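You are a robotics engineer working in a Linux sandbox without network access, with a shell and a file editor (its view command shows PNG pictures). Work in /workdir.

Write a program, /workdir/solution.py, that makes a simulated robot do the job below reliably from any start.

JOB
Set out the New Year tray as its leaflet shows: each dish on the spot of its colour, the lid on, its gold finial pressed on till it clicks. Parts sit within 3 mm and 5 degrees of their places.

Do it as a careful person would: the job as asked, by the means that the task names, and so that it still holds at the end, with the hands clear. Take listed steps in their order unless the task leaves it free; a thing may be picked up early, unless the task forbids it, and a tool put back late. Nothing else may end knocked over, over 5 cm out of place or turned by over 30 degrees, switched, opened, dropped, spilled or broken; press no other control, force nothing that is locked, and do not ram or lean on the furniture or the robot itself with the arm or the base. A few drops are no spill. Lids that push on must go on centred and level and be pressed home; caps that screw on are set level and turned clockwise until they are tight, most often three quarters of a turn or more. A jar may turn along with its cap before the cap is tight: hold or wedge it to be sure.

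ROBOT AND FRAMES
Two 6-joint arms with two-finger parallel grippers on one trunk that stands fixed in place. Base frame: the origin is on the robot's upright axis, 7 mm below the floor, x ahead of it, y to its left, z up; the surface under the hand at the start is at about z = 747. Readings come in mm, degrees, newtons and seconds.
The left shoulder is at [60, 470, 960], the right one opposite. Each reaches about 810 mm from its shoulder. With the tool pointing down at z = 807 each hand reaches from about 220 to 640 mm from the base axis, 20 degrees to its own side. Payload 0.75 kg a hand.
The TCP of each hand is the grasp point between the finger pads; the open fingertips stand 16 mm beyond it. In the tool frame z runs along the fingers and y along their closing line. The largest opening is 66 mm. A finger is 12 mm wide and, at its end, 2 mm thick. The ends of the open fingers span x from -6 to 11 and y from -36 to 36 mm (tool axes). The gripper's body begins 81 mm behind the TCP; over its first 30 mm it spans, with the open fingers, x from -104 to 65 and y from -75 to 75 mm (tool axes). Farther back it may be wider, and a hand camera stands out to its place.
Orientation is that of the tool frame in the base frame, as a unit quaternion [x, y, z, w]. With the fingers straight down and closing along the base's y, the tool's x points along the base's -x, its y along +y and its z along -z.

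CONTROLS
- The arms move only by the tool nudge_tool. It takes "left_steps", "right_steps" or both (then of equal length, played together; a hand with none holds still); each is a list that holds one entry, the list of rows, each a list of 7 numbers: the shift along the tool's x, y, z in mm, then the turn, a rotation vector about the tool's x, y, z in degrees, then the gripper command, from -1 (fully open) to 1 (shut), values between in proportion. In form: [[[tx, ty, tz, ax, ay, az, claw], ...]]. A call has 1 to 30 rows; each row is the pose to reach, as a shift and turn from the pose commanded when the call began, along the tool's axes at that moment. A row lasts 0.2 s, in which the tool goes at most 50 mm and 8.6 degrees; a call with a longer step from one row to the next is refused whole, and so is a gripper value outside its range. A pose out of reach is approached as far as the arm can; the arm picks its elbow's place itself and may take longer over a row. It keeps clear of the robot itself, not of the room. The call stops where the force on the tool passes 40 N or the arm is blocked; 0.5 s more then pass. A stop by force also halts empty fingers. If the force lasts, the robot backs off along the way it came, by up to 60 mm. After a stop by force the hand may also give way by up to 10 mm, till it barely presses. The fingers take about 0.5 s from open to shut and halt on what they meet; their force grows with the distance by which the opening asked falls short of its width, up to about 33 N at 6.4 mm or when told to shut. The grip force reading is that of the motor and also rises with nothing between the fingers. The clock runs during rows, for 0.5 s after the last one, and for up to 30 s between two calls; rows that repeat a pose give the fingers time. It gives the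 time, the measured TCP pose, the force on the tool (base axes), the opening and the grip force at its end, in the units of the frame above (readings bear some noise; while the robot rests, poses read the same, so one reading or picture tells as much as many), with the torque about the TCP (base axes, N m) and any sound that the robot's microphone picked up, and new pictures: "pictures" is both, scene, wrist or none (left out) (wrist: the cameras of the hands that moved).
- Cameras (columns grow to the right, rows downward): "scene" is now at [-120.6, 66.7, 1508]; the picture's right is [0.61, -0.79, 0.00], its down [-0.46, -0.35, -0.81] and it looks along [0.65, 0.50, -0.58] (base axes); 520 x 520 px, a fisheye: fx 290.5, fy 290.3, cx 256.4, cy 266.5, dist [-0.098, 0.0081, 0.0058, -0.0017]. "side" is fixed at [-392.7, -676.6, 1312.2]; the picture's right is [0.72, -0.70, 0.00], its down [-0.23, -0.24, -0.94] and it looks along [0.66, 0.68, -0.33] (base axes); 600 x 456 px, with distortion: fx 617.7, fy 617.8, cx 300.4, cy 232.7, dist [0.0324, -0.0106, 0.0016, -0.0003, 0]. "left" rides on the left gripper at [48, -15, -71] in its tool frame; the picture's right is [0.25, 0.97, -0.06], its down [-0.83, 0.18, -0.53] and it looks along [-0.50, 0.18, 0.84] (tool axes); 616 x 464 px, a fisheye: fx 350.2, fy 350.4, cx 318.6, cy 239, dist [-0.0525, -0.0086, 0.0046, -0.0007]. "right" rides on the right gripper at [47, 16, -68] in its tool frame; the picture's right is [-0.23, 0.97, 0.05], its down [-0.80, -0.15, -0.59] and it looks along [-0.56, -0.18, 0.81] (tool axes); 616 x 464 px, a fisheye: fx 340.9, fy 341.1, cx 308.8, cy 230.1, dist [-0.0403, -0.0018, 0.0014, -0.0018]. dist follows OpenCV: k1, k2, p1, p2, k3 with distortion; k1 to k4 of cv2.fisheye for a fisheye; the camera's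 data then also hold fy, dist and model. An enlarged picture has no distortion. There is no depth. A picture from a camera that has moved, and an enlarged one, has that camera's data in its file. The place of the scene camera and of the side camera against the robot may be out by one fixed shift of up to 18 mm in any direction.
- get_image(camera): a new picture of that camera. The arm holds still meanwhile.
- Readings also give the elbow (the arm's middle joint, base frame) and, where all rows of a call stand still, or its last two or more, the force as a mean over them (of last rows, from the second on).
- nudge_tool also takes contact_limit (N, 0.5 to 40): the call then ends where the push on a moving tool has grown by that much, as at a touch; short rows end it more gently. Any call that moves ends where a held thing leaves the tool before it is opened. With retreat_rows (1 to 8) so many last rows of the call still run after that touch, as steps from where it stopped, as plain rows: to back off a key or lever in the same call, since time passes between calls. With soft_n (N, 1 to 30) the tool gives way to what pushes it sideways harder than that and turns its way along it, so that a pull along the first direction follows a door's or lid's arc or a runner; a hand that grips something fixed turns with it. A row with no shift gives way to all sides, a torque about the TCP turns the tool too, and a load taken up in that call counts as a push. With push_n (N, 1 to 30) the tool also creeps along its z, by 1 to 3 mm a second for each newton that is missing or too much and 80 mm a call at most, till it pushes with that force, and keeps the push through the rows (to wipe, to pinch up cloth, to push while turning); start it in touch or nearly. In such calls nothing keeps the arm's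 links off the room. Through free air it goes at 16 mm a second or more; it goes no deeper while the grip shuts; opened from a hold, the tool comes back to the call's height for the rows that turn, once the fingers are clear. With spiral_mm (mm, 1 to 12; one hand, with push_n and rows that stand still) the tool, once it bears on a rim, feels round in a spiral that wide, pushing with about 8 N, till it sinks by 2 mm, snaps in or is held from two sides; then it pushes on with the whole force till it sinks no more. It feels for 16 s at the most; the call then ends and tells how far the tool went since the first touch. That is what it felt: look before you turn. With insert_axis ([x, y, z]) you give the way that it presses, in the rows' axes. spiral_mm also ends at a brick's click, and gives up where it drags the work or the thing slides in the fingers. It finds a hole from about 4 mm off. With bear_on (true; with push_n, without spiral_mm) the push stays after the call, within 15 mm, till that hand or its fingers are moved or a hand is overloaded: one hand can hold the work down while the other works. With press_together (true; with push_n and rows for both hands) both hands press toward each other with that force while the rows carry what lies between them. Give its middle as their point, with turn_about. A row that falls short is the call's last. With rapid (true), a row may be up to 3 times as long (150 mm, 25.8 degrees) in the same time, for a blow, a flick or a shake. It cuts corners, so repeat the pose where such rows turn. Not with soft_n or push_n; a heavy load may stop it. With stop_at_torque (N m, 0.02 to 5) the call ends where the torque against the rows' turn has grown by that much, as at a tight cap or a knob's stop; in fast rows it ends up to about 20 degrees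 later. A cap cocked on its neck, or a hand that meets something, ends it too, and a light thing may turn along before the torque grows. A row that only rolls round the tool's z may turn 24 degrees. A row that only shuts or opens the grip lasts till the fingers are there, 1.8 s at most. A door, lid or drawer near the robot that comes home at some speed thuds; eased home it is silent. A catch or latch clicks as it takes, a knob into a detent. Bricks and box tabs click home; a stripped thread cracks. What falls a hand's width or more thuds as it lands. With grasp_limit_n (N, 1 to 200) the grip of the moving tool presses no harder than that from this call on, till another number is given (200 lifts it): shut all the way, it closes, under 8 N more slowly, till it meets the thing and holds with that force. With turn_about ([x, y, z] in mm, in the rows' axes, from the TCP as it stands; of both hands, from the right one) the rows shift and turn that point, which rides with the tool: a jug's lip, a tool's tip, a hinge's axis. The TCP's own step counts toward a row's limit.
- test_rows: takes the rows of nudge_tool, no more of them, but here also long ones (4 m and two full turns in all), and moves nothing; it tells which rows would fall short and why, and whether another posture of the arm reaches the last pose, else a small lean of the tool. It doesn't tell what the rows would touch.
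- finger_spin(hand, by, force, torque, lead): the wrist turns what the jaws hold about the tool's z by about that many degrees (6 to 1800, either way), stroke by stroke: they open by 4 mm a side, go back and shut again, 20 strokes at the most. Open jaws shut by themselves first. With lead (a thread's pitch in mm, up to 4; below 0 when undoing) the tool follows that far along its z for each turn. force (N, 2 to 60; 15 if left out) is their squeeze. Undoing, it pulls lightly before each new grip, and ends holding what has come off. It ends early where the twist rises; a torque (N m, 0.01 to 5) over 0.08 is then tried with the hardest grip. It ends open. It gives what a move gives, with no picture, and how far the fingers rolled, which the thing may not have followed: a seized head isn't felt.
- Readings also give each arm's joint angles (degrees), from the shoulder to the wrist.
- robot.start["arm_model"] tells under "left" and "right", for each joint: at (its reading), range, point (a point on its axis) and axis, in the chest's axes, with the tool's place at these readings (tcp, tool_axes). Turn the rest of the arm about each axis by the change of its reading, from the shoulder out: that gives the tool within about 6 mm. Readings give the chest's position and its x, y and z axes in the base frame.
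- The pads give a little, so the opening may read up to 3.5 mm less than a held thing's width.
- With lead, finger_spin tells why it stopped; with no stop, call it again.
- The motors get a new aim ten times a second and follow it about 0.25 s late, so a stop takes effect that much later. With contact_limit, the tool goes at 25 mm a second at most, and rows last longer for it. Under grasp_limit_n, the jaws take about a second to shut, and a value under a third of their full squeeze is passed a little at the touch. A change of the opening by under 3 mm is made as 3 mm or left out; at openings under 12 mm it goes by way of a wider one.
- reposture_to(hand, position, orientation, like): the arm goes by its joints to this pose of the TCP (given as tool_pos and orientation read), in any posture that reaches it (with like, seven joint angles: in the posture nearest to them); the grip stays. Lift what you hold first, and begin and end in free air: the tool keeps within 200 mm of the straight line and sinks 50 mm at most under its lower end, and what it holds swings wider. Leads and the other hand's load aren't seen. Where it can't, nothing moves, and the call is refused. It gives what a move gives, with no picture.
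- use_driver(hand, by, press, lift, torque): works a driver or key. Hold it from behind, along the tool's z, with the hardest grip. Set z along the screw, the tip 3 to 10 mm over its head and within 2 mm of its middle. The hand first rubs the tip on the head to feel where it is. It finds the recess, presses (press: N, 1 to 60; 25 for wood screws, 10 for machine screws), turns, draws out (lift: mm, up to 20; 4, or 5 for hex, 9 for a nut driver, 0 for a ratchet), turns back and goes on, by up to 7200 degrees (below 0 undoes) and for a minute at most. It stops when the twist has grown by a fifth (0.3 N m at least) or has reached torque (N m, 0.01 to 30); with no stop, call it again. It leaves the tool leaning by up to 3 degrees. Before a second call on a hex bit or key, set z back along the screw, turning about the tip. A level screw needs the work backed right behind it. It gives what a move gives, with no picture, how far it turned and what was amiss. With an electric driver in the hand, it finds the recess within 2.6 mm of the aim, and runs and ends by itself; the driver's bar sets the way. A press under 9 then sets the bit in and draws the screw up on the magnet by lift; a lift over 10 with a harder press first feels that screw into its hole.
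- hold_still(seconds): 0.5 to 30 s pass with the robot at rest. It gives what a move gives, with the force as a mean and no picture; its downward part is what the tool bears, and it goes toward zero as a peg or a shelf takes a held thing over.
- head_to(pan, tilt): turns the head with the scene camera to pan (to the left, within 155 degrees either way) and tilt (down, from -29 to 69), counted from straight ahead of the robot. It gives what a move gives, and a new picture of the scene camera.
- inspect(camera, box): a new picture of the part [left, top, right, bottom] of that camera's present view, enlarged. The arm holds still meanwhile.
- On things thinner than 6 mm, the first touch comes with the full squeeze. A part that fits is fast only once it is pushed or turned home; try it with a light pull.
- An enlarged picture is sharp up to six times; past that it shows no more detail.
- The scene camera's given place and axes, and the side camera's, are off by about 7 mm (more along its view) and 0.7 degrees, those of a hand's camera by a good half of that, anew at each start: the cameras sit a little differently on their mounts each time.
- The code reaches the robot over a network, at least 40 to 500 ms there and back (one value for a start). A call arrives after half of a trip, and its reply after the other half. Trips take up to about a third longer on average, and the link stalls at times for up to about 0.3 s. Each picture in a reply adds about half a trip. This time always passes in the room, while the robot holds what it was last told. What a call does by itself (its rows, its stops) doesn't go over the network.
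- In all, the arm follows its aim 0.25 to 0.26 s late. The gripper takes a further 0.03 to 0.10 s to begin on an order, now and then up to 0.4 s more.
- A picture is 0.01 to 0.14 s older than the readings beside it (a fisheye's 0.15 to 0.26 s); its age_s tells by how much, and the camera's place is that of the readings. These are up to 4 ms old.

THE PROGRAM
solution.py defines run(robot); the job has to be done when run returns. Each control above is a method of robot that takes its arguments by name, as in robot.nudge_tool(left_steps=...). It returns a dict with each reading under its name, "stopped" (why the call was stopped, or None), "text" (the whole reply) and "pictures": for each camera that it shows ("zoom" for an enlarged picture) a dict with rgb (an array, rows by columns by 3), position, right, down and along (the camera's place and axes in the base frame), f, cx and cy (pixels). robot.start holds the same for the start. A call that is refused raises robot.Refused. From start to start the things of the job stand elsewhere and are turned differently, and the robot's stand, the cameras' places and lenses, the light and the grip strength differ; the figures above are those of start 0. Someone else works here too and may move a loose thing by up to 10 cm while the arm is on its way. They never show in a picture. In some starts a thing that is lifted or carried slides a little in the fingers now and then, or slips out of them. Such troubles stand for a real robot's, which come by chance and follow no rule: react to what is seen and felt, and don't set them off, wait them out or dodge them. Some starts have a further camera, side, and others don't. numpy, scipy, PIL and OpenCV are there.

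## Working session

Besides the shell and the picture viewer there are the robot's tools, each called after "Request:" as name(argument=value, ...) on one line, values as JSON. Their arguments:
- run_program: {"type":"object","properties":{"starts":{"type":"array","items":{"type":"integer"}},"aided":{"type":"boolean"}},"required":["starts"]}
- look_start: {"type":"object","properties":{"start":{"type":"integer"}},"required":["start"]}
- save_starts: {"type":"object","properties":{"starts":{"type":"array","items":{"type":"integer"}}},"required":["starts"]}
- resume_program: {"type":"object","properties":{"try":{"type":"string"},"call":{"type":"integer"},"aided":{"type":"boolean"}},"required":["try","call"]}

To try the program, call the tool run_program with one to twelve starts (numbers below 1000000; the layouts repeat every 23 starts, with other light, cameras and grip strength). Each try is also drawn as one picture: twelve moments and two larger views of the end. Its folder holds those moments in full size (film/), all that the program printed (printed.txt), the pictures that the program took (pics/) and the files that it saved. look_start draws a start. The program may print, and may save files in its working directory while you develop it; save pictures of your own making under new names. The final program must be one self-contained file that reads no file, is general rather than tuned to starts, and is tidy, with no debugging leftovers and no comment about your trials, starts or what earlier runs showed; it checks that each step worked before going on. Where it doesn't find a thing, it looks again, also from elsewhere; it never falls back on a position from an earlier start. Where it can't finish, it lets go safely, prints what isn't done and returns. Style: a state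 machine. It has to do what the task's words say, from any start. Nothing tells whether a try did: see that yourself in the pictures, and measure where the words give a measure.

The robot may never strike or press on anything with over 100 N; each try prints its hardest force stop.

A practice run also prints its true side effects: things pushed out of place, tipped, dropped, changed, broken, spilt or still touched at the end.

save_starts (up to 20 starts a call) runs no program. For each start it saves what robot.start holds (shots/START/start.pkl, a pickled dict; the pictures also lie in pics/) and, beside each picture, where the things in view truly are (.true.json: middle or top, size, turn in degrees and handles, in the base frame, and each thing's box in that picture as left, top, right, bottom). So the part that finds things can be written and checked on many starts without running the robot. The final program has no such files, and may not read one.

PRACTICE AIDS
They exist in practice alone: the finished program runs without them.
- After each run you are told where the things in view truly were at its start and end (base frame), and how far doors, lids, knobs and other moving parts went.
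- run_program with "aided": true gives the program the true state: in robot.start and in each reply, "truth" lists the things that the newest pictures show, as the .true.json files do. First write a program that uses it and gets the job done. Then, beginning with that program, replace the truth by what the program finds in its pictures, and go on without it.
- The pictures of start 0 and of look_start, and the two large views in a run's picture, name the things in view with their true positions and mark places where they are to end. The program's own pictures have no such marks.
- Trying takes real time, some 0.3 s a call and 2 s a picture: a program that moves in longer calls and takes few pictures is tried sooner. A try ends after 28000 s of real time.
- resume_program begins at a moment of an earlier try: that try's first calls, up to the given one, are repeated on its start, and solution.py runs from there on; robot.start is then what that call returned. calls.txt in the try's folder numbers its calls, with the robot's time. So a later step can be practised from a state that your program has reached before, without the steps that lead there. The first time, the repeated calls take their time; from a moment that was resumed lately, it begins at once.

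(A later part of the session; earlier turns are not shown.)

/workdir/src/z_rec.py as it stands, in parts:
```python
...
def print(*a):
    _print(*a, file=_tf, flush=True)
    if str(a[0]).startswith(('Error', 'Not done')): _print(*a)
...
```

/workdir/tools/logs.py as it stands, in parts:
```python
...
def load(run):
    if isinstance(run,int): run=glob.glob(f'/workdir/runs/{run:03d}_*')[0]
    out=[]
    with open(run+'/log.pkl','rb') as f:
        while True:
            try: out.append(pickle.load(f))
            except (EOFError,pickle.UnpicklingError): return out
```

Request:
run_program(starts=[231,233,238,239,241,242,243,244,246,248,249,250])

```text
start 231: the program ran to its end; ended at 1006 s after 580 calls; force stops 0; side effects: none; picture: runs/029_start231/film.png
truly, at the start (base frame, mm): new year tray middle [471.0, 164.0, 767.0], turned -80.0 degrees; candy cup middle [450.0, -99.0, 773.0], turned 152.0 degrees; peanut roll dish middle [342.0, -16.0, 773.0], turned 72.0 degrees; roast peanut dish middle [549.0, -117.0, 773.0], turned 134.0 degrees; sesame ball dish middle [415.0, -222.0, 773.0], turned 146.0 degrees; green pea dish middle [473.0, -24.0, 773.0], turned 31.0 degrees; peanut roll dish middle [562.0, -25.0, 773.0], turned 39.0 degrees; roast peanut dish middle [310.0, -221.0, 773.0], turned 2.0 degrees; sesame ball dish middle [563.0, -209.0, 773.0], turned -79.0 degrees; green pea dish middle [346.0, -96.0, 773.0], turned -4.0 degrees; window lid middle [478.0, 417.0, 785.0], turned -164.0 degrees; lid finial middle [307.0, 365.0, 771.0], turned -75.0 degrees; new year tray board middle [464.0, 151.0, 750.0], turned -92.0 degrees
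truly, at the end (base frame, mm): new year tray middle [472.0, 164.0, 767.0], turned -80.0 degrees; candy cup middle [471.0, 163.0, 782.0], turned 154.0 degrees; peanut roll dish middle [460.0, 231.0, 782.0], turned 99.0 degrees; roast peanut dish middle [416.0, 203.0, 782.0], turned 145.0 degrees; sesame ball dish middle [405.0, 152.0, 782.0], turned -170.0 degrees; green pea dish middle [433.0, 108.0, 782.0], turned -125.0 degrees; peanut roll dish middle [484.0, 96.0, 782.0], turned -80.0 degrees; roast peanut dish middle [527.0, 125.0, 782.0], turned -35.0 degrees; sesame ball dish middle [538.0, 175.0, 782.0], turned 9.0 degrees; green pea dish middle [512.0, 218.0, 782.0], turned 55.0 degrees; window lid middle [472.0, 164.0, 793.0], turned 174.0 degrees; lid finial middle [472.0, 164.0, 825.0], turned -105.0 degrees

start 233: the program ran to its end; ended at 579 s after 374 calls; force stops 0; side effects: none; picture: runs/029_start233/film.png
truly, at the start (base frame, mm): new year tray middle [447.0, 362.0, 756.0], turned -84.0 degrees; candy cup middle [423.0, 116.0, 762.0], turned 12.0 degrees; peanut roll dish middle [546.0, 171.0, 762.0], turned 150.0 degrees; roast peanut dish middle [296.0, -22.0, 762.0], turned -79.0 degrees; sesame ball dish middle [541.0, 81.0, 762.0], turned 111.0 degrees; green pea dish middle [559.0, -19.0, 762.0], turned 15.0 degrees; peanut roll dish middle [260.0, 336.0, 762.0], turned -16.0 degrees; roast peanut dish middle [311.0, 99.0, 762.0], turned 69.0 degrees; sesame ball dish middle [280.0, 231.0, 762.0], turned -23.0 degrees; green pea dish middle [453.0, 3.0, 762.0], turned 76.0 degrees; window lid middle [365.0, 686.0, 773.0], turned -61.0 degrees; lid finial middle [244.0, 445.0, 759.0], turned -94.0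 degrees; new year tray board middle [418.0, 333.0, 739.0], turned -85.0 degrees; new year tray leaflet middle [726.0, 425.0, 866.0], turned -75.0 degrees
truly, at the end (base frame, mm): new year tray middle [447.0, 363.0, 756.0], turned -84.0 degrees; candy cup middle [447.0, 363.0, 770.0], turned 36.0 degrees; peanut roll dish middle [454.0, 298.0, 769.0], turned -84.0 degrees; roast peanut dish middle [497.0, 322.0, 769.0], turned -39.0 degrees; sesame ball dish middle [383.0, 356.0, 769.0], turned -173.0 degrees; green pea dish middle [488.0, 412.0, 769.0], turned 51.0 degrees; peanut roll dish middle [439.0, 427.0, 769.0], turned 97.0 degrees; roast peanut dish middle [398.0, 403.0, 769.0], turned 142.0 degrees; sesame ball dish middle [511.0, 369.0, 769.0], turned 6.0 degrees; green pea dish middle [407.0, 312.0, 769.0], turned -128.0 degrees; window lid middle [447.0, 362.0, 781.0], turned -109.0 degrees; lid finial middle [447.0, 362.0, 810.0], turned -92.0 degrees

start 238: the program ran to its end; ended at 974 s after 519 calls; force stops 0; side effects: none; picture: runs/029_start238/film.png
truly, at the start (base frame, mm): new year tray middle [525.0, 200.0, 755.0], turned -78.0 degrees; candy cup middle [502.0, -84.0, 761.0], turned 65.0 degrees; peanut roll dish middle [617.0, -108.0, 761.0], turned -154.0 degrees; roast peanut dish middle [488.0, 15.0, 761.0], turned -133.0 degrees; sesame ball dish middle [424.0, -181.0, 761.0], turned -109.0 degrees; green pea dish middle [515.0, -173.0, 761.0], turned -64.0 degrees; peanut roll dish middle [410.0, -67.0, 761.0], turned -134.0 degrees; roast peanut dish middle [692.0, -194.0, 758.0], turned -153.0 degrees; sesame ball dish middle [617.0, 1.0, 761.0], turned -141.0 degrees; green pea dish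 middle [372.0, 169.0, 761.0], turned -133.0 degrees; window lid middle [555.0, 494.0, 773.0], turned 162.0 degrees; lid finial middle [387.0, 400.0, 759.0], turned -69.0 degrees; new year tray board middle [523.0, 171.0, 738.0], turned -93.0 degrees
truly, at the end (base frame, mm): new year tray middle [524.0, 201.0, 755.0], turned -78.0 degrees; candy cup middle [524.0, 202.0, 769.0], turned 102.0 degrees; peanut roll dish middle [510.0, 265.0, 769.0], turned 103.0 degrees; roast peanut dish middle [470.0, 236.0, 769.0], turned 147.0 degrees; sesame ball dish middle [460.0, 188.0, 769.0], turned -168.0 degrees; green pea dish middle [560.0, 256.0, 769.0], turned 58.0 degrees; peanut roll dish middle [538.0, 137.0, 769.0], turned -77.0 degrees; roast peanut dish middle [579.0, 166.0, 769.0], turned -32.0 degrees; sesame ball dish middle [589.0, 214.0, 769.0], turned 13.0 degrees; green pea dish middle [489.0, 145.0, 769.0], turned -122.0 degrees; window lid middle [524.0, 201.0, 781.0], turned 126.0 degrees; lid finial middle [524.0, 201.0, 811.0], turned -152.0 degrees

start 239: the program ran to its end; ended at 865 s after 559 calls; force stops 0; side effects: none; picture: runs/029_start239/film.png
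truly, at the start (base frame, mm): new year tray middle [532.0, 191.0, 770.0], turned -103.0 degrees; candy cup middle [498.0, -91.0, 776.0], turned -177.0 degrees; peanut roll dish middle [366.0, -167.0, 776.0], turned -67.0 degrees; roast peanut dish middle [599.0, -90.0, 776.0], turned 174.0 degrees; sesame ball dish middle [613.0, -194.0, 776.0], turned -57.0 degrees; green pea dish middle [592.0, 5.0, 776.0], turned 175.0 degrees; peanut roll dish middle [521.0, 25.0, 776.0], turned -132.0 degrees; roast peanut dish middle [414.0, -76.0, 776.0], turned 99.0 degrees; sesame ball dish middle [366.0, 38.0, 776.0], turned 61.0 degrees; green pea dish middle [494.0, -173.0, 776.0], turned -85.0 degrees; window lid middle [529.0, 478.0, 787.0], turned 180.0 degrees; lid finial middle [394.0, 215.0, 774.0], turned -62.0 degrees; new year tray board middle [519.0, 162.0, 754.0], turned -90.0 degrees
truly, at the end (base frame, mm): new year tray middle [534.0, 190.0, 770.0], turned -103.0 degrees; candy cup middle [533.0, 190.0, 785.0], turned -135.0 degrees; peanut roll dish middle [548.0, 252.0, 784.0], turned 77.0 degrees; roast peanut dish middle [568.0, 136.0, 784.0], turned -58.0 degrees; sesame ball dish middle [596.0, 175.0, 784.0], turned -13.0 degrees; green pea dish middle [588.0, 223.0, 784.0], turned 32.0 degrees; peanut roll dish middle [518.0, 128.0, 784.0], turned -104.0 degrees; roast peanut dish middle [501.0, 245.0, 784.0], turned 122.0 degrees; sesame ball dish middle [472.0, 204.0, 784.0], turned 167.0 degrees; green pea dish middle [479.0, 156.0, 784.0], turned -148.0 degrees; window lid middle [534.0, 190.0, 795.0], turned 144.0 degrees; lid finial middle [534.0, 190.0, 824.0], turned -66.0 degrees

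start 241: the program ran to its end; ended at 849 s after 537 calls; force stops 0; side effects: none; picture: runs/029_start241/film.png
truly, at the start (base frame, mm): new year tray middle [467.0, 202.0, 768.0], turned -73.0 degrees; candy cup middle [432.0, -43.0, 774.0], turned 17.0 degrees; peanut roll dish middle [568.0, 21.0, 774.0], turned 115.0 degrees; roast peanut dish middle [537.0, -98.0, 774.0], turned -136.0 degrees; sesame ball dish middle [443.0, -188.0, 774.0], turned 128.0 degrees; green pea dish middle [333.0, 9.0, 774.0], turned -82.0 degrees; peanut roll dish middle [370.0, -208.0, 774.0], turned 3.0 degrees; roast peanut dish middle [577.0, -207.0, 774.0], turned 126.0 degrees; sesame ball dish middle [291.0, 95.0, 774.0], turned 155.0 degrees; green pea dish middle [332.0, -79.0, 774.0], turned -67.0 degrees; window lid middle [454.0, 496.0, 786.0], turned -120.0 degrees; lid finial middle [294.0, 319.0, 772.0], turned 96.0 degrees; new year tray board middle [448.0, 166.0, 751.0], turned -89.0 degrees; new year tray leaflet middle [734.0, 171.0, 878.0], turned -93.0 degrees
truly, at the end (base frame, mm): new year tray middle [465.0, 202.0, 768.0], turned -73.0 degrees; candy cup middle [465.0, 202.0, 783.0], turned -16.0 degrees; peanut roll dish middle [446.0, 265.0, 782.0], turned 106.0 degrees; roast peanut dish middle [523.0, 172.0, 782.0], turned -28.0 degrees; sesame ball dish middle [528.0, 221.0, 782.0], turned 17.0 degrees; green pea dish middle [435.0, 145.0, 782.0], turned -118.0 degrees; peanut roll dish middle [484.0, 139.0, 782.0], turned -73.0 degrees; roast peanut dish middle [408.0, 233.0, 782.0], turned 151.0 degrees; sesame ball dish middle [402.0, 184.0, 782.0], turned -163.0 degrees; green pea dish middle [496.0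, 261.0, 782.0], turned 62.0 degrees; window lid middle [466.0, 202.0, 794.0], turned -159.0 degrees; lid finial middle [466.0, 202.0, 824.0], turned 92.0 degrees

start 242: the program ran to its end; ended at 703 s after 437 calls; force stops 0; side effects: none; picture: runs/029_start242/film.png
truly, at the start (base frame, mm): new year tray middle [477.0, 296.0, 755.0], turned -94.0 degrees; candy cup middle [442.0, 51.0, 761.0], turned -97.0 degrees; peanut roll dish middle [340.0, -53.0, 761.0], turned -81.0 degrees; roast peanut dish middle [479.0, 113.0, 761.0], turned 0.0 degrees; sesame ball dish middle [354.0, 45.0, 761.0], turned 47.0 degrees; green pea dish middle [570.0, 16.0, 761.0], turned -85.0 degrees; peanut roll dish middle [453.0, -57.0, 761.0], turned -121.0 degrees; roast peanut dish middle [578.0, 108.0, 761.0], turned 13.0 degrees; sesame ball dish middle [354.0, 155.0, 761.0], turned 141.0 degrees; green pea dish middle [537.0, -95.0, 761.0], turned 86.0 degrees; window lid middle [533.0, 654.0, 774.0], turned -143.0 degrees; lid finial middle [319.0, 252.0, 759.0], turned 38.0 degrees; new year tray board middle [468.0, 280.0, 737.0], turned -93.0 degrees; new year tray leaflet middle [787.0, 280.0, 864.0], turned -94.0 degrees
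truly, at the end (base frame, mm): new year tray middle [475.0, 296.0, 755.0], turned -94.0 degrees; candy cup middle [475.0, 295.0, 770.0], turned -45.0 degrees; peanut roll dish middle [471.0, 226.0, 770.0], turned -93.0 degrees; roast peanut dish middle [520.0, 244.0, 770.0], turned -49.0 degrees; sesame ball dish middle [545.0, 292.0, 770.0], turned -4.0 degrees; green pea dish middle [527.0, 342.0, 770.0], turned 41.0 degrees; peanut roll dish middle [479.0, 366.0, 770.0], turned 86.0 degrees; roast peanut dish middle [429.0, 348.0, 770.0], turned 131.0 degrees; sesame ball dish middle [405.0, 300.0, 770.0], turned 177.0 degrees; green pea dish middle [422.0, 250.0, 770.0], turned -139.0 degrees; window lid middle [476.0, 296.0, 782.0], turned 169.0 degrees; lid finial middle [476.0, 296.0, 814.0], turned 69.0 degrees

start 243: the program ran to its end; ended at 973 s after 498 calls; force stops 0; side effects: none; picture: runs/029_start243/film.png
truly, at the start (base frame, mm): new year tray middle [500.0, 182.0, 759.0], turned -89.0 degrees; candy cup middle [487.0, 0.0, 765.0], turned 56.0 degrees; peanut roll dish middle [356.0, 8.0, 765.0], turned 18.0 degrees; roast peanut dish middle [567.0, -38.0, 765.0], turned -10.0 degrees; sesame ball dish middle [574.0, -210.0, 765.0], turned 11.0 degrees; green pea dish middle [543.0, -110.0, 765.0], turned -164.0 degrees; peanut roll dish middle [299.0, -208.0, 765.0], turned -62.0 degrees; roast peanut dish middle [461.0, -207.0, 765.0], turned 100.0 degrees; sesame ball dish middle [336.0, 158.0, 765.0], turned 42.0 degrees; green pea dish middle [326.0, -77.0, 765.0], turned 101.0 degrees; window lid middle [511.0, 503.0, 776.0], turned 92.0 degrees; lid finial middle [356.0, 380.0, 762.0], turned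 51.0 degrees; new year tray board middle [481.0, 148.0, 742.0], turned -94.0 degrees
truly, at the end (base frame, mm): new year tray middle [499.0, 183.0, 759.0], turned -89.0 degrees; candy cup middle [498.0, 183.0, 773.0], turned 45.0 degrees; peanut roll dish middle [498.0, 248.0, 773.0], turned 91.0 degrees; roast peanut dish middle [547.0, 138.0, 773.0], turned -44.0 degrees; sesame ball dish middle [563.0, 184.0, 773.0], turned 1.0 degrees; green pea dish middle [545.0, 229.0, 773.0], turned 46.0 degrees; peanut roll dish middle [500.0, 119.0, 773.0], turned -89.0 degrees; roast peanut dish middle [453.0, 228.0, 773.0], turned 136.0 degrees; sesame ball dish middle [434.0, 182.0, 773.0], turned -179.0 degrees; green pea dish middle [454.0, 136.0, 773.0], turned -134.0 degrees; window lid middle [499.0, 183.0, 784.0], turned 56.0 degrees; lid finial middle [499.0, 183.0, 814.0], turned -16.0 degrees

start 244: the program ran to its end; ended at 656 s after 416 calls; force stops 0; side effects: none; picture: runs/029_start244/film.png
truly, at the start (base frame, mm): new year tray middle [466.0, 280.0, 754.0], turned -92.0 degrees; candy cup middle [442.0, 38.0, 759.0], turned -33.0 degrees; peanut roll dish middle [319.0, 137.0, 759.0], turned -144.0 degrees; roast peanut dish middle [448.0, -60.0, 759.0], turned 156.0 degrees; sesame ball dish middle [527.0, 112.0, 759.0], turned -48.0 degrees; green pea dish middle [294.0, -81.0, 759.0], turned 67.0 degrees; peanut roll dish middle [547.0, 29.0, 759.0], turned 25.0 degrees; roast peanut dish middle [552.0, -99.0, 759.0], turned 167.0 degrees; sesame ball dish middle [426.0, 120.0, 759.0], turned -73.0 degrees; green pea dish middle [317.0, 37.0, 759.0], turned -71.0 degrees; window lid middle [478.0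, 522.0, 771.0], turned 60.0 degrees; lid finial middle [327.0, 550.0, 757.0], turned 2.0 degrees; new year tray board middle [446.0, 276.0, 737.0], turned -94.0 degrees; new year tray leaflet middle [738.0, 245.0, 864.0], turned -96.0 degrees
truly, at the end (base frame, mm): new year tray middle [466.0, 280.0, 754.0], turned -93.0 degrees; candy cup middle [466.0, 279.0, 768.0], turned 8.0 degrees; peanut roll dish middle [463.0, 217.0, 767.0], turned -92.0 degrees; roast peanut dish middle [423.0, 327.0, 767.0], turned 132.0 degrees; sesame ball dish middle [402.0, 284.0, 767.0], turned 177.0 degrees; green pea dish middle [418.0, 238.0, 767.0], turned -138.0 degrees; peanut roll dish middle [468.0, 343.0, 767.0], turned 88.0 degrees; roast peanut dish middle [508.0, 233.0, 767.0], turned -48.0 degrees; sesame ball dish middle [528.0, 277.0, 767.0], turned -3.0 degrees; green pea dish middle [512.0, 323.0, 767.0], turned 42.0 degrees; window lid middle [466.0, 280.0, 778.0], turned 32.0 degrees; lid finial middle [466.0, 280.0, 807.0], turned -35.0 degrees

start 246: the program ran to its end; ended at 1052 s after 521 calls; force stops 0; side effects: none; picture: runs/029_start246/film.png
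truly, at the start (base frame, mm): new year tray middle [483.0, 220.0, 757.0], turned -96.0 degrees; candy cup middle [308.0, 240.0, 763.0], turned -121.0 degrees; peanut roll dish middle [561.0, 62.0, 763.0], turned -159.0 degrees; roast peanut dish middle [545.0, -39.0, 763.0], turned -31.0 degrees; sesame ball dish middle [589.0, -161.0, 763.0], turned -169.0 degrees; green pea dish middle [467.0, 44.0, 763.0], turned -11.0 degrees; peanut roll dish middle [352.0, -30.0, 763.0], turned 159.0 degrees; roast peanut dish middle [456.0, -145.0, 763.0], turned -168.0 degrees; sesame ball dish middle [325.0, 62.0, 763.0], turned -45.0 degrees; green pea dish middle [346.0, -105.0, 763.0], turned -75.0 degrees; window lid middle [548.0, 551.0, 773.0], turned -112.0 degrees; lid finial middle [457.0, 421.0, 760.0], turned -133.0 degrees; new year tray board middle [475.0, 215.0, 741.0], turned -95.0 degrees
truly, at the end (base frame, mm): new year tray middle [488.0, 217.0, 757.0], turned -96.0 degrees; candy cup middle [488.0, 217.0, 771.0], turned -112.0 degrees; peanut roll dish middle [494.0, 276.0, 770.0], turned 84.0 degrees; roast peanut dish middle [526.0, 170.0, 770.0], turned -51.0 degrees; sesame ball dish middle [428.0, 223.0, 770.0], turned 174.0 degrees; green pea dish middle [440.0, 178.0, 770.0], turned -141.0 degrees; peanut roll dish middle [482.0, 156.0, 770.0], turned -96.0 degrees; roast peanut dish middle [450.0, 264.0, 771.0], turned 129.0 degrees; sesame ball dish middle [548.0, 210.0, 770.0], turned -6.0 degrees; green pea dish middle [535.0, 256.0, 770.0], turned 39.0 degrees; window lid middle [487.0, 217.0, 781.0], turned -158.0 degrees; lid finial middle [487.0, 217.0, 808.0], turned -161.0 degrees

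start 248: the program ran to its end; ended at 763 s after 475 calls; force stops 0; side effects: none; picture: runs/029_start248/film.png
truly, at the start (base frame, mm): new year tray middle [472.0, 230.0, 756.0], turned -79.0 degrees; candy cup middle [439.0, -7.0, 763.0], turned 98.0 degrees; peanut roll dish middle [555.0, 67.0, 763.0], turned -177.0 degrees; roast peanut dish middle [330.0, -9.0, 763.0], turned -157.0 degrees; sesame ball dish middle [573.0, -35.0, 763.0], turned 142.0 degrees; green pea dish middle [334.0, 76.0, 763.0], turned 78.0 degrees; peanut roll dish middle [457.0, -122.0, 763.0], turned -28.0 degrees; roast peanut dish middle [447.0, 63.0, 763.0], turned 160.0 degrees; sesame ball dish middle [571.0, -122.0, 763.0], turned 115.0 degrees; green pea dish middle [344.0, -126.0, 763.0], turned -121.0 degrees; window lid middle [468.0, 534.0, 775.0], turned 144.0 degrees; lid finial middle [461.0, 381.0, 760.0], turned -44.0 degrees; new year tray board middle [442.0, 219.0, 738.0], turned -88.0 degrees; new year tray leaflet middle [746.0, 229.0, 865.0], turned -96.0 degrees
truly, at the end (base frame, mm): new year tray middle [471.0, 232.0, 756.0], turned -79.0 degrees; candy cup middle [471.0, 232.0, 771.0], turned 140.0 degrees; peanut roll dish middle [457.0, 301.0, 771.0], turned 101.0 degrees; roast peanut dish middle [528.0, 192.0, 771.0], turned -34.0 degrees; sesame ball dish middle [540.0, 245.0, 771.0], turned 11.0 degrees; green pea dish middle [511.0, 290.0, 771.0], turned 55.0 degrees; peanut roll dish middle [484.0, 162.0, 771.0], turned -79.0 degrees; roast peanut dish middle [413.0, 270.0, 771.0], turned 146.0 degrees; sesame ball dish middle [401.0, 218.0, 771.0], turned -169.0 degrees; green pea dish middle [431.0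, 173.0, 771.0], turned -124.0 degrees; window lid middle [472.0, 232.0, 783.0], turned 99.0 degrees; lid finial middle [472.0, 232.0, 816.0], turned -66.0 degrees

start 249: the program ran to its end; ended at 1138 s after 659 calls; force stops 0; side effects: none; picture: runs/029_start249/film.png
truly, at the start (base frame, mm): new year tray middle [570.0, 164.0, 768.0], turned -98.0 degrees; candy cup middle [535.0, -112.0, 774.0], turned 50.0 degrees; peanut roll dish middle [633.0, -21.0, 774.0], turned -40.0 degrees; roast peanut dish middle [412.0, -26.0, 774.0], turned 180.0 degrees; sesame ball dish middle [602.0, -223.0, 774.0], turned -10.0 degrees; green pea dish middle [563.0, 5.0, 774.0], turned -119.0 degrees; peanut roll dish middle [507.0, -193.0, 774.0], turned 55.0 degrees; roast peanut dish middle [611.0, -123.0, 774.0], turned -81.0 degrees; sesame ball dish middle [404.0, -187.0, 774.0], turned -6.0 degrees; green pea dish middle [429.0, -108.0, 774.0], turned 127.0 degrees; window lid middle [575.0, 395.0, 785.0], turned -16.0 degrees; lid finial middle [419.0, 273.0, 771.0], turned -175.0 degrees; new year tray board middle [547.0, 132.0, 751.0], turned -95.0 degrees
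truly, at the end (base frame, mm): new year tray middle [571.0, 164.0, 768.0], turned -99.0 degrees; candy cup middle [571.0, 163.0, 782.0], turned 78.0 degrees; peanut roll dish middle [560.0, 100.0, 782.0], turned -99.0 degrees; roast peanut dish middle [533.0, 217.0, 782.0], turned 126.0 degrees; sesame ball dish middle [636.0, 154.0, 782.0], turned -9.0 degrees; green pea dish middle [624.0, 202.0, 782.0], turned 35.0 degrees; peanut roll dish middle [580.0, 229.0, 782.0], turned 81.0 degrees; roast peanut dish middle [609.0, 111.0, 782.0], turned -54.0 degrees; sesame ball dish middle [507.0, 174.0, 782.0], turned 171.0 degrees; green pea dish middle [519.0, 126.0, 782.0], turned -144.0 degrees; window lid middle [571.0, 163.0, 793.0], turned -40.0 degrees; lid finial middle [571.0, 163.0, 824.0], turned -74.0 degrees

start 250: the program ran to its end; ended at 730 s after 469 calls; force stops 0; side effects: none; picture: runs/029_start250/film.png
truly, at the start (base frame, mm): new year tray middle [430.0, 212.0, 768.0], turned 89.0 degrees; candy cup middle [451.0, -28.0, 774.0], turned 96.0 degrees; peanut roll dish middle [364.0, -33.0, 774.0], turned -47.0 degrees; roast peanut dish middle [464.0, -115.0, 774.0], turned -1.0 degrees; sesame ball dish middle [571.0, -157.0, 774.0], turned 131.0 degrees; green pea dish middle [555.0, -38.0, 774.0], turned -50.0 degrees; peanut roll dish middle [443.0, 63.0, 774.0], turned -41.0 degrees; roast peanut dish middle [361.0, 52.0, 774.0], turned -15.0 degrees; sesame ball dish middle [576.0, 67.0, 774.0], turned -88.0 degrees; green pea dish middle [306.0, -148.0, 774.0], turned 17.0 degrees; window lid middle [560.0, 542.0, 785.0], turned -65.0 degrees; lid finial middle [397.0, 358.0, 771.0], turned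 -106.0 degrees; new year tray board middle [474.0, 214.0, 751.0], turned -93.0 degrees
truly, at the end (base frame, mm): new year tray middle [429.0, 214.0, 768.0], turned 89.0 degrees; candy cup middle [429.0, 213.0, 782.0], turned 70.0 degrees; peanut roll dish middle [430.0, 277.0, 781.0], turned 90.0 degrees; roast peanut dish middle [383.0, 259.0, 781.0], turned 134.0 degrees; sesame ball dish middle [365.0, 215.0, 781.0], turned 179.0 degrees; green pea dish middle [383.0, 168.0, 781.0], turned -136.0 degrees; peanut roll dish middle [428.0, 149.0, 781.0], turned -91.0 degrees; roast peanut dish middle [474.0, 167.0, 781.0], turned -45.0 degrees; sesame ball dish middle [492.0, 213.0, 781.0], turned -1.0 degrees; green pea dish middle [475.0, 259.0, 781.0], turned 44.0 degrees; window lid middle [429.0, 214.0, 793.0], turned -102.0 degrees; lid finial middle [429.0, 214.0, 822.0], turned -126.0 degrees
```

```bash
cd /workdir && for d in runs/029_*; do echo "== $d: $(tail -1 $d/trace.txt | cut -c1-60) moves $(grep -c MOVE $d/trace.txt)"; grep -E '^(Setback|Cannot|Error|While)' $d/trace.txt | cut -c1-170; grep -iE 'snap|click|thud' $d/trace.txt | grep -v Done | cut -c1-150; done; ls runs/029_start231; cat runs/029_start231/printed.txt
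```

```text
== runs/029_start231: Done: the dishes are on their spots, the lid is on and the f moves 18
   [574 nudge_tool] heard: snap
     #574 bear F [-0.2 -0.0 22.8] at [472.0 155.9 843.1] snap
== runs/029_start233: Done: the dishes are on their spots, the lid is on and the f moves 11
   [368 nudge_tool] heard: snap
     #368 bear F [-0.9 0.6 18.0] at [451.3 359.2 826.4] snap
== runs/029_start238: Done: the dishes are on their spots, the lid is on and the f moves 16
   [513 nudge_tool] heard: snap
     #513 bear F [0.5 -0.7 21.6] at [522.0 196.3 828.1] snap
== runs/029_start239: Done: the dishes are on their spots, the lid is on and the f moves 17
   [552 nudge_tool] heard: snap
     #552 bear F [-1.7 1.5 18.8] at [533.1 191.4 842.5] snap
== runs/029_start241: Done: the dishes are on their spots, the lid is on and the f moves 16
   [531 nudge_tool] heard: snap
     #531 bear F [0.7 -0.7 18.1] at [468.5 198.9 842.0] snap
== runs/029_start242: Done: the dishes are on their spots, the lid is on and the f moves 12
   [431 nudge_tool] heard: snap
     #431 bear F [-0.1 0.7 22.5] at [481.4 293.3 832.4] snap
== runs/029_start243: Done: the dishes are on their spots, the lid is on and the f moves 15
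   [492 nudge_tool] heard: snap
     #492 bear F [1.6 -1.4 15.2] at [497.3 178.5 831.6] snap
== runs/029_start244: Done: the dishes are on their spots, the lid is on and the f moves 13
Setback in approach: the green dish has been moved
   [410 nudge_tool] heard: snap
     #410 bear F [1.1 -0.5 19.6] at [470.6 277.2 824.3] snap
== runs/029_start246: Done: the dishes are on their spots, the lid is on and the f moves 15
   [515 nudge_tool] heard: snap
     #515 bear F [-0.3 -0.2 19.5] at [490.9 215.3 824.7] snap
== runs/029_start248: Done: the dishes are on their spots, the lid is on and the f moves 14
   [469 nudge_tool] heard: snap
     #469 bear F [0.9 0.2 15.1] at [470.3 227.0 835.8] snap
== runs/029_start249: Done: the dishes are on their spots, the lid is on and the f moves 18
Setback in lower: the left arm stopped: stopped in row 6 (left hand): the held thing left the tool; the commanded pose is now the measured one
   [653 nudge_tool] heard: snap
     #653 bear F [1.1 -0.9 20.2] at [567.1 161.7 842.5] snap
== runs/029_start250: Done: the dishes are on their spots, the lid is on and the f moves 14
   [463 nudge_tool] heard: snap
     #463 bear F [1.3 -2.1 20.6] at [432.0 212.3 838.6] snap
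calls.txt
film
film.png
log.pkl
pics
printed.txt
solution.py
trace.txt
```

View /workdir/runs/029_start246/film.png

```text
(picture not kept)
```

```bash
cd /workdir && export OMP_NUM_THREADS=1 OPENBLAS_NUM_THREADS=1 && mkdir -p exp/src_029 && cp src/* exp/src_029/ && cat tools/logs.py tools/show.py tools/dev.py && cat > /tmp/o.py <<'E'
import sys,glob;sys.path[:0]=['/workdir/tools']
from logs import load
for d in sorted(glob.glob('/workdir/runs/'+sys.argv[1]+'*')):
    for a,k,r in load(d):
        if a=='mark' and k['tag']=='world':
            print(d[14:],[o[1] for o in k['order'][1:5]],k['spots'],k['board'] is not None);break
E
python /tmp/o.py 029; tail -40 runs/028_start7/trace.txt | cut -c1-200
```

```text
import pickle,glob
def load(run):
    if isinstance(run,int): run=glob.glob(f'/workdir/runs/{run:03d}_*')[0]
    out=[]
    with open(run+'/log.pkl','rb') as f:
        while True:
            try: out.append(pickle.load(f))
            except (EOFError,pickle.UnpicklingError): return out
exec(open('/workdir/tools/dev.py').read())
show(glob.glob('/workdir/runs/'+sys.argv[1])[0],list(map(int,sys.argv[2:])))
"""dev: loads the sources into this namespace + drawing helpers"""
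import sys,glob,time,pickle; sys.path[:0]=['/workdir/tools']
from logs import load; from mont import mont; from truth import things
for _f in sorted(glob.glob('/workdir/src/[a-y]_*.py')): exec(compile(open(_f).read(),_f,'exec'))
np.set_printoptions(precision=2,suppress=True,linewidth=200)
KIND={'candy cup':('cup',''),'green pea dish':('dish','yellow'),'peanut roll dish':('dish','green'),'roast peanut dish':('dish','white'),'sesame ball dish':('dish','blue'),'window lid':('lid',''),'lid finial':('finial',''),'new year tray':('tray','')}
def true_scale(s): return [t for t in things(s) if t['name']=='new year tray'][0]['size'][0]/216
def true_parts(T,S):
    return [Part(KIND[t['name']][0],upright(np.array(t['centre'])-UP*S*SHAPES[KIND[t['name']][0]].height/2,t['yaw']),S,KIND[t['name']][1]) for t in T if t['name'] in KIND]
def draw(v,groups=(),others=(),k=1,edges=False):
    im=np.clip(v.rgb[...,::-1],0,255).astype(np.uint8);im[v.open==0]=im[v.open==0]//2+np.uint8([60,0,60])
    im=cv2.resize(im,None,fx=k,fy=k,interpolation=cv2.INTER_CUBIC)
    if edges:
        P=v.edges[0].T[np.unique(v.edges[1])]
        for u in (P+.5)*k: cv2.circle(im,(int(u[0]),int(u[1])),0,(255,255,0),-1)
    for g in groups:
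        o=v.outline(g,[p for p in others if p not in g])
        if not len(o): continue
        c,s=v.credits((inv(v.camera)@g[0].frame)[None],o,1.)
        for u,cc,ss in zip((v.pixels(moved(g[0].frame,o[:,:3]))+.5)*k,c[0],s[0]):
            if ss: cv2.circle(im,(int(u[0]),int(u[1])),1,(0,255,0) if cc>.5 else (255,0,255),-1)
    return im
def tagged(L,tag): return [(L[i][1],list(L[i+1][2]['pictures'].values())[0]) for i in range(len(L)) if L[i][0]=='mark' and L[i][1]['tag']==tag]
def true_view(run):
    s=int(run.split('start')[1]);L=load(run);P=[p for _,p in tagged(L,'tile')];v=joined(P,camera_of(P[0]));tray=find_tray(v)
    TS=true_scale(s);TP=true_parts(things(s),TS);tr=[p for p in TP if p.kind=='tray'][0]
    rel=inv(tray.frame)@v.camera;rel[:3,3]*=TS/tray.scale;k=round((yaw_of(tray.frame)-yaw_of(tr.frame))/45);tray=replace(tray,frame=tr.frame@upright([0,0,0],45*k),scale=TS);v.camera=tray.frame@rel
    return s,L,v,tray,TP,k
def fits(run):
    """yield (mark, view, parts, others) for every hand-camera fit in a run"""
    L=load(run) if isinstance(run,str) else run;pic=None;state=None
    for n,k,r in L:
        if n=='get_image': pic=r
        if n!='mark': continue
        if k['tag']=='state': state=k
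        if k['tag']=='look': look=k;cache={}
        if k['tag']=='fit':
            def view(k=k,look=look,pic=pic,cache=cache):
                if not cache:
                    v=cache['v']=hand_view(pic['pictures'][look['side']],look['mount'])
                    for p in finger_pieces(look['gap']): v.blank(p)
                cache['v'].camera=k['camera'];return cache['v']
            yield dict(k,state=state['name'],look=look,truth=pic.get('truth'),fit=Fit(*k['fit'])),view,[Part(*p) for p in k['parts']],[Part(*p) for p in k['others']]
def show(run,calls,out='/tmp/a.png',w=690,cols=2,edges=False):
    ims={}
    for k,view,parts,others in fits(run):
        if k['n'] in calls:
            v=view();shift(parts,k['fit'].frame);im=draw(v,[parts],others,edges=edges)
            if k['n'] in ims: base=draw(v,edges=edges);m=(im!=base).any(2);ims[k['n']][m]=im[m]
            else: ims[k['n']]=im;cv2.putText(im,'%d %s'%(k['n'],k['state']),(5,20),0,.7,(0,255,255),2)
    mont(list(ims.values()),out,cols,w)
def world(run,n):
    """table and arms as they were at the last choose at or before call n"""
    L=load(glob.glob('/workdir/runs/'+run)[0]);w=[k for a,k,r in L if a=='mark' and k['tag']=='world' and k['n']<=n][-1]
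    t=Table.__new__(Table);t.lost={};P=lambda p:p and Part(*p);t.tray,t.board,t.leaflet=P(w['tray']),P(w['board']),P(w['leaflet']);t.parts=[P(p) for p in w['parts']];t.spots,t.order,t.level,t.scale=w['spots'],w['order'],w['level'],t.tray.scale
    class R: start=L[0][2]
    H=[Arm(R,s) for s in('left','right')]
    for h,d in zip(H,w['hands']): vars(h.deviation).update(d)
    return t,H
def overviews(run):
    """(call number, view, truth) of each six-tile overview"""
    L=load(glob.glob('/workdir/runs/'+run)[0]);n=0;P=[];T={}
    for a,k,r in L[1:]:
        if a=='mark': continue
        n+=1
        if a=='head_to': cam=camera_of(r['pictures']['scene'])
        if a=='inspect':
            P.append(r['pictures']['zoom']);T.update({(t['name'],round(t['centre'][0]),round(t['centre'][1])):t for t in r.get('truth') or []})
            if len(P)==6: yield n,joined(P,cam),list(T.values());P=[];T={}
        else: P=[];T={}
def aligned(v,t):
    g=t.tray_group();f=v.fit(g,spread(15,15,1,2),t.besides(*g),2000);v.camera=t.tray.frame@inv(f.frame)@v.camera;return f.match
def drop(f):
    D=pickle.load(open(f,'rb'));w=D['world'];t=Table.__new__(Table);t.lost={};P=lambda p:p and Part(*p)
    t.tray,t.board,t.leaflet=P(w['tray']),P(w['board']),P(w['leaflet']);t.parts=[P(p) for p in w['parts']];t.spots,t.order,t.level,t.scale=w['spots'],w['order'],w['level'],t.tray.scale
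    key=tuple((D['part'].split()[::-1]+[''])[:2]);tr=[x for x in D['truth'] if x['name']=='new year tray'][0];D['off']=t.tray.outer([0,0,11])-tr['centre']
    C=[x for x in D['truth'] if KIND.get(x['name'])==key];D['true']=min(C,key=lambda x:norm(x['centre'][:2]-D['at'][:2]),default=None)
    rest=[x for x in C if x is not D['true']]
    lost=max(t.having(*key),key=lambda p:min([norm(p.frame[:2,3]-x['centre'][:2]) for x in rest],default=0));t.parts.remove(lost)
    return D,t,joined(D['pictures'],D['camera']),lost
def drop_hand(D):
    k=D['look'];v=hand_view(D['hand_picture'],k['mount'])
    for p in finger_pieces(k['gap']): v.blank(p)
    v.camera=k['tool']@k['mount'];return v
029_start231 ['green', 'white', 'blue', 'yellow'] ['blue', 'yellow', 'green', 'white', 'blue', 'yellow', 'green', 'white'] True
029_start233 ['green', 'white', 'blue', 'yellow'] ['blue', 'yellow', 'green', 'white', 'blue', 'yellow', 'green', 'white'] True
029_start238 ['green', 'white', 'blue', 'yellow'] ['blue', 'yellow', 'green', 'white', 'blue', 'yellow', 'green', 'white'] True
029_start239 ['green', 'white', 'blue', 'yellow'] ['yellow', 'green', 'white', 'blue', 'yellow', 'green', 'white', 'blue'] True
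029_start241 ['green', 'white', 'blue', 'yellow'] ['blue', 'yellow', 'green', 'white', 'blue', 'yellow', 'green', 'white'] True
029_start242 ['green', 'white', 'blue', 'yellow'] ['blue', 'yellow', 'green', 'white', 'blue', 'yellow', 'green', 'white'] True
029_start243 ['green', 'white', 'blue', 'yellow'] ['blue', 'yellow', 'green', 'white', 'blue', 'yellow', 'green', 'white'] True
029_start244 ['green', 'white', 'blue', 'yellow'] ['yellow', 'green', 'white', 'blue', 'yellow', 'green', 'white', 'blue'] True
029_start246 ['green', 'white', 'blue', 'yellow'] ['yellow', 'green', 'white', 'blue', 'yellow', 'green', 'white', 'blue'] True
029_start248 ['green', 'white', 'blue', 'yellow'] ['blue', 'yellow', 'green', 'white', 'blue', 'yellow', 'green', 'white'] True
029_start249 ['green', 'white', 'blue', 'yellow'] ['yellow', 'green', 'white', 'blue', 'yellow', 'green', 'white', 'blue'] True
029_start250 ['green', 'white', 'blue', 'yellow'] ['yellow', 'green', 'white', 'blue', 'yellow', 'green', 'white', 'blue'] True
     discover: was missing {} now {} []
  #351 choose
Setback in choose: the blue dish cannot be taken
  #351 recover
  #351 survey
     discover: was missing {} now {} []
  #357 choose
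Setback in choose: the blue dish cannot be taken
  #357 recover
  #357 survey
     discover: was missing {} now {} []
  #363 choose
Setback in choose: the blue dish cannot be taken
  #363 recover
  #363 survey
     discover: was missing {} now {} []
  #369 choose
Setback in choose: the blue dish cannot be taken
  #369 recover
  #369 survey
     discover: was missing {} now {} []
  #375 choose
Setback in choose: the blue dish cannot be taken
  #375 recover
  #375 survey
     discover: was missing {} now {} []
  #381 choose
Setback in choose: the blue dish cannot be taken
  #381 recover
  #381 survey
     discover: was missing {} now {} []
  #387 choose
Setback in choose: the blue dish cannot be taken
  #387 recover
  #387 survey
     discover: was missing {} now {} []
  #393 choose
Setback in choose: the blue dish cannot be taken
  #393 finish
Not done: blue dish, yellow dish, lid, finial
```

View /workdir/runs/028_start7/film.png

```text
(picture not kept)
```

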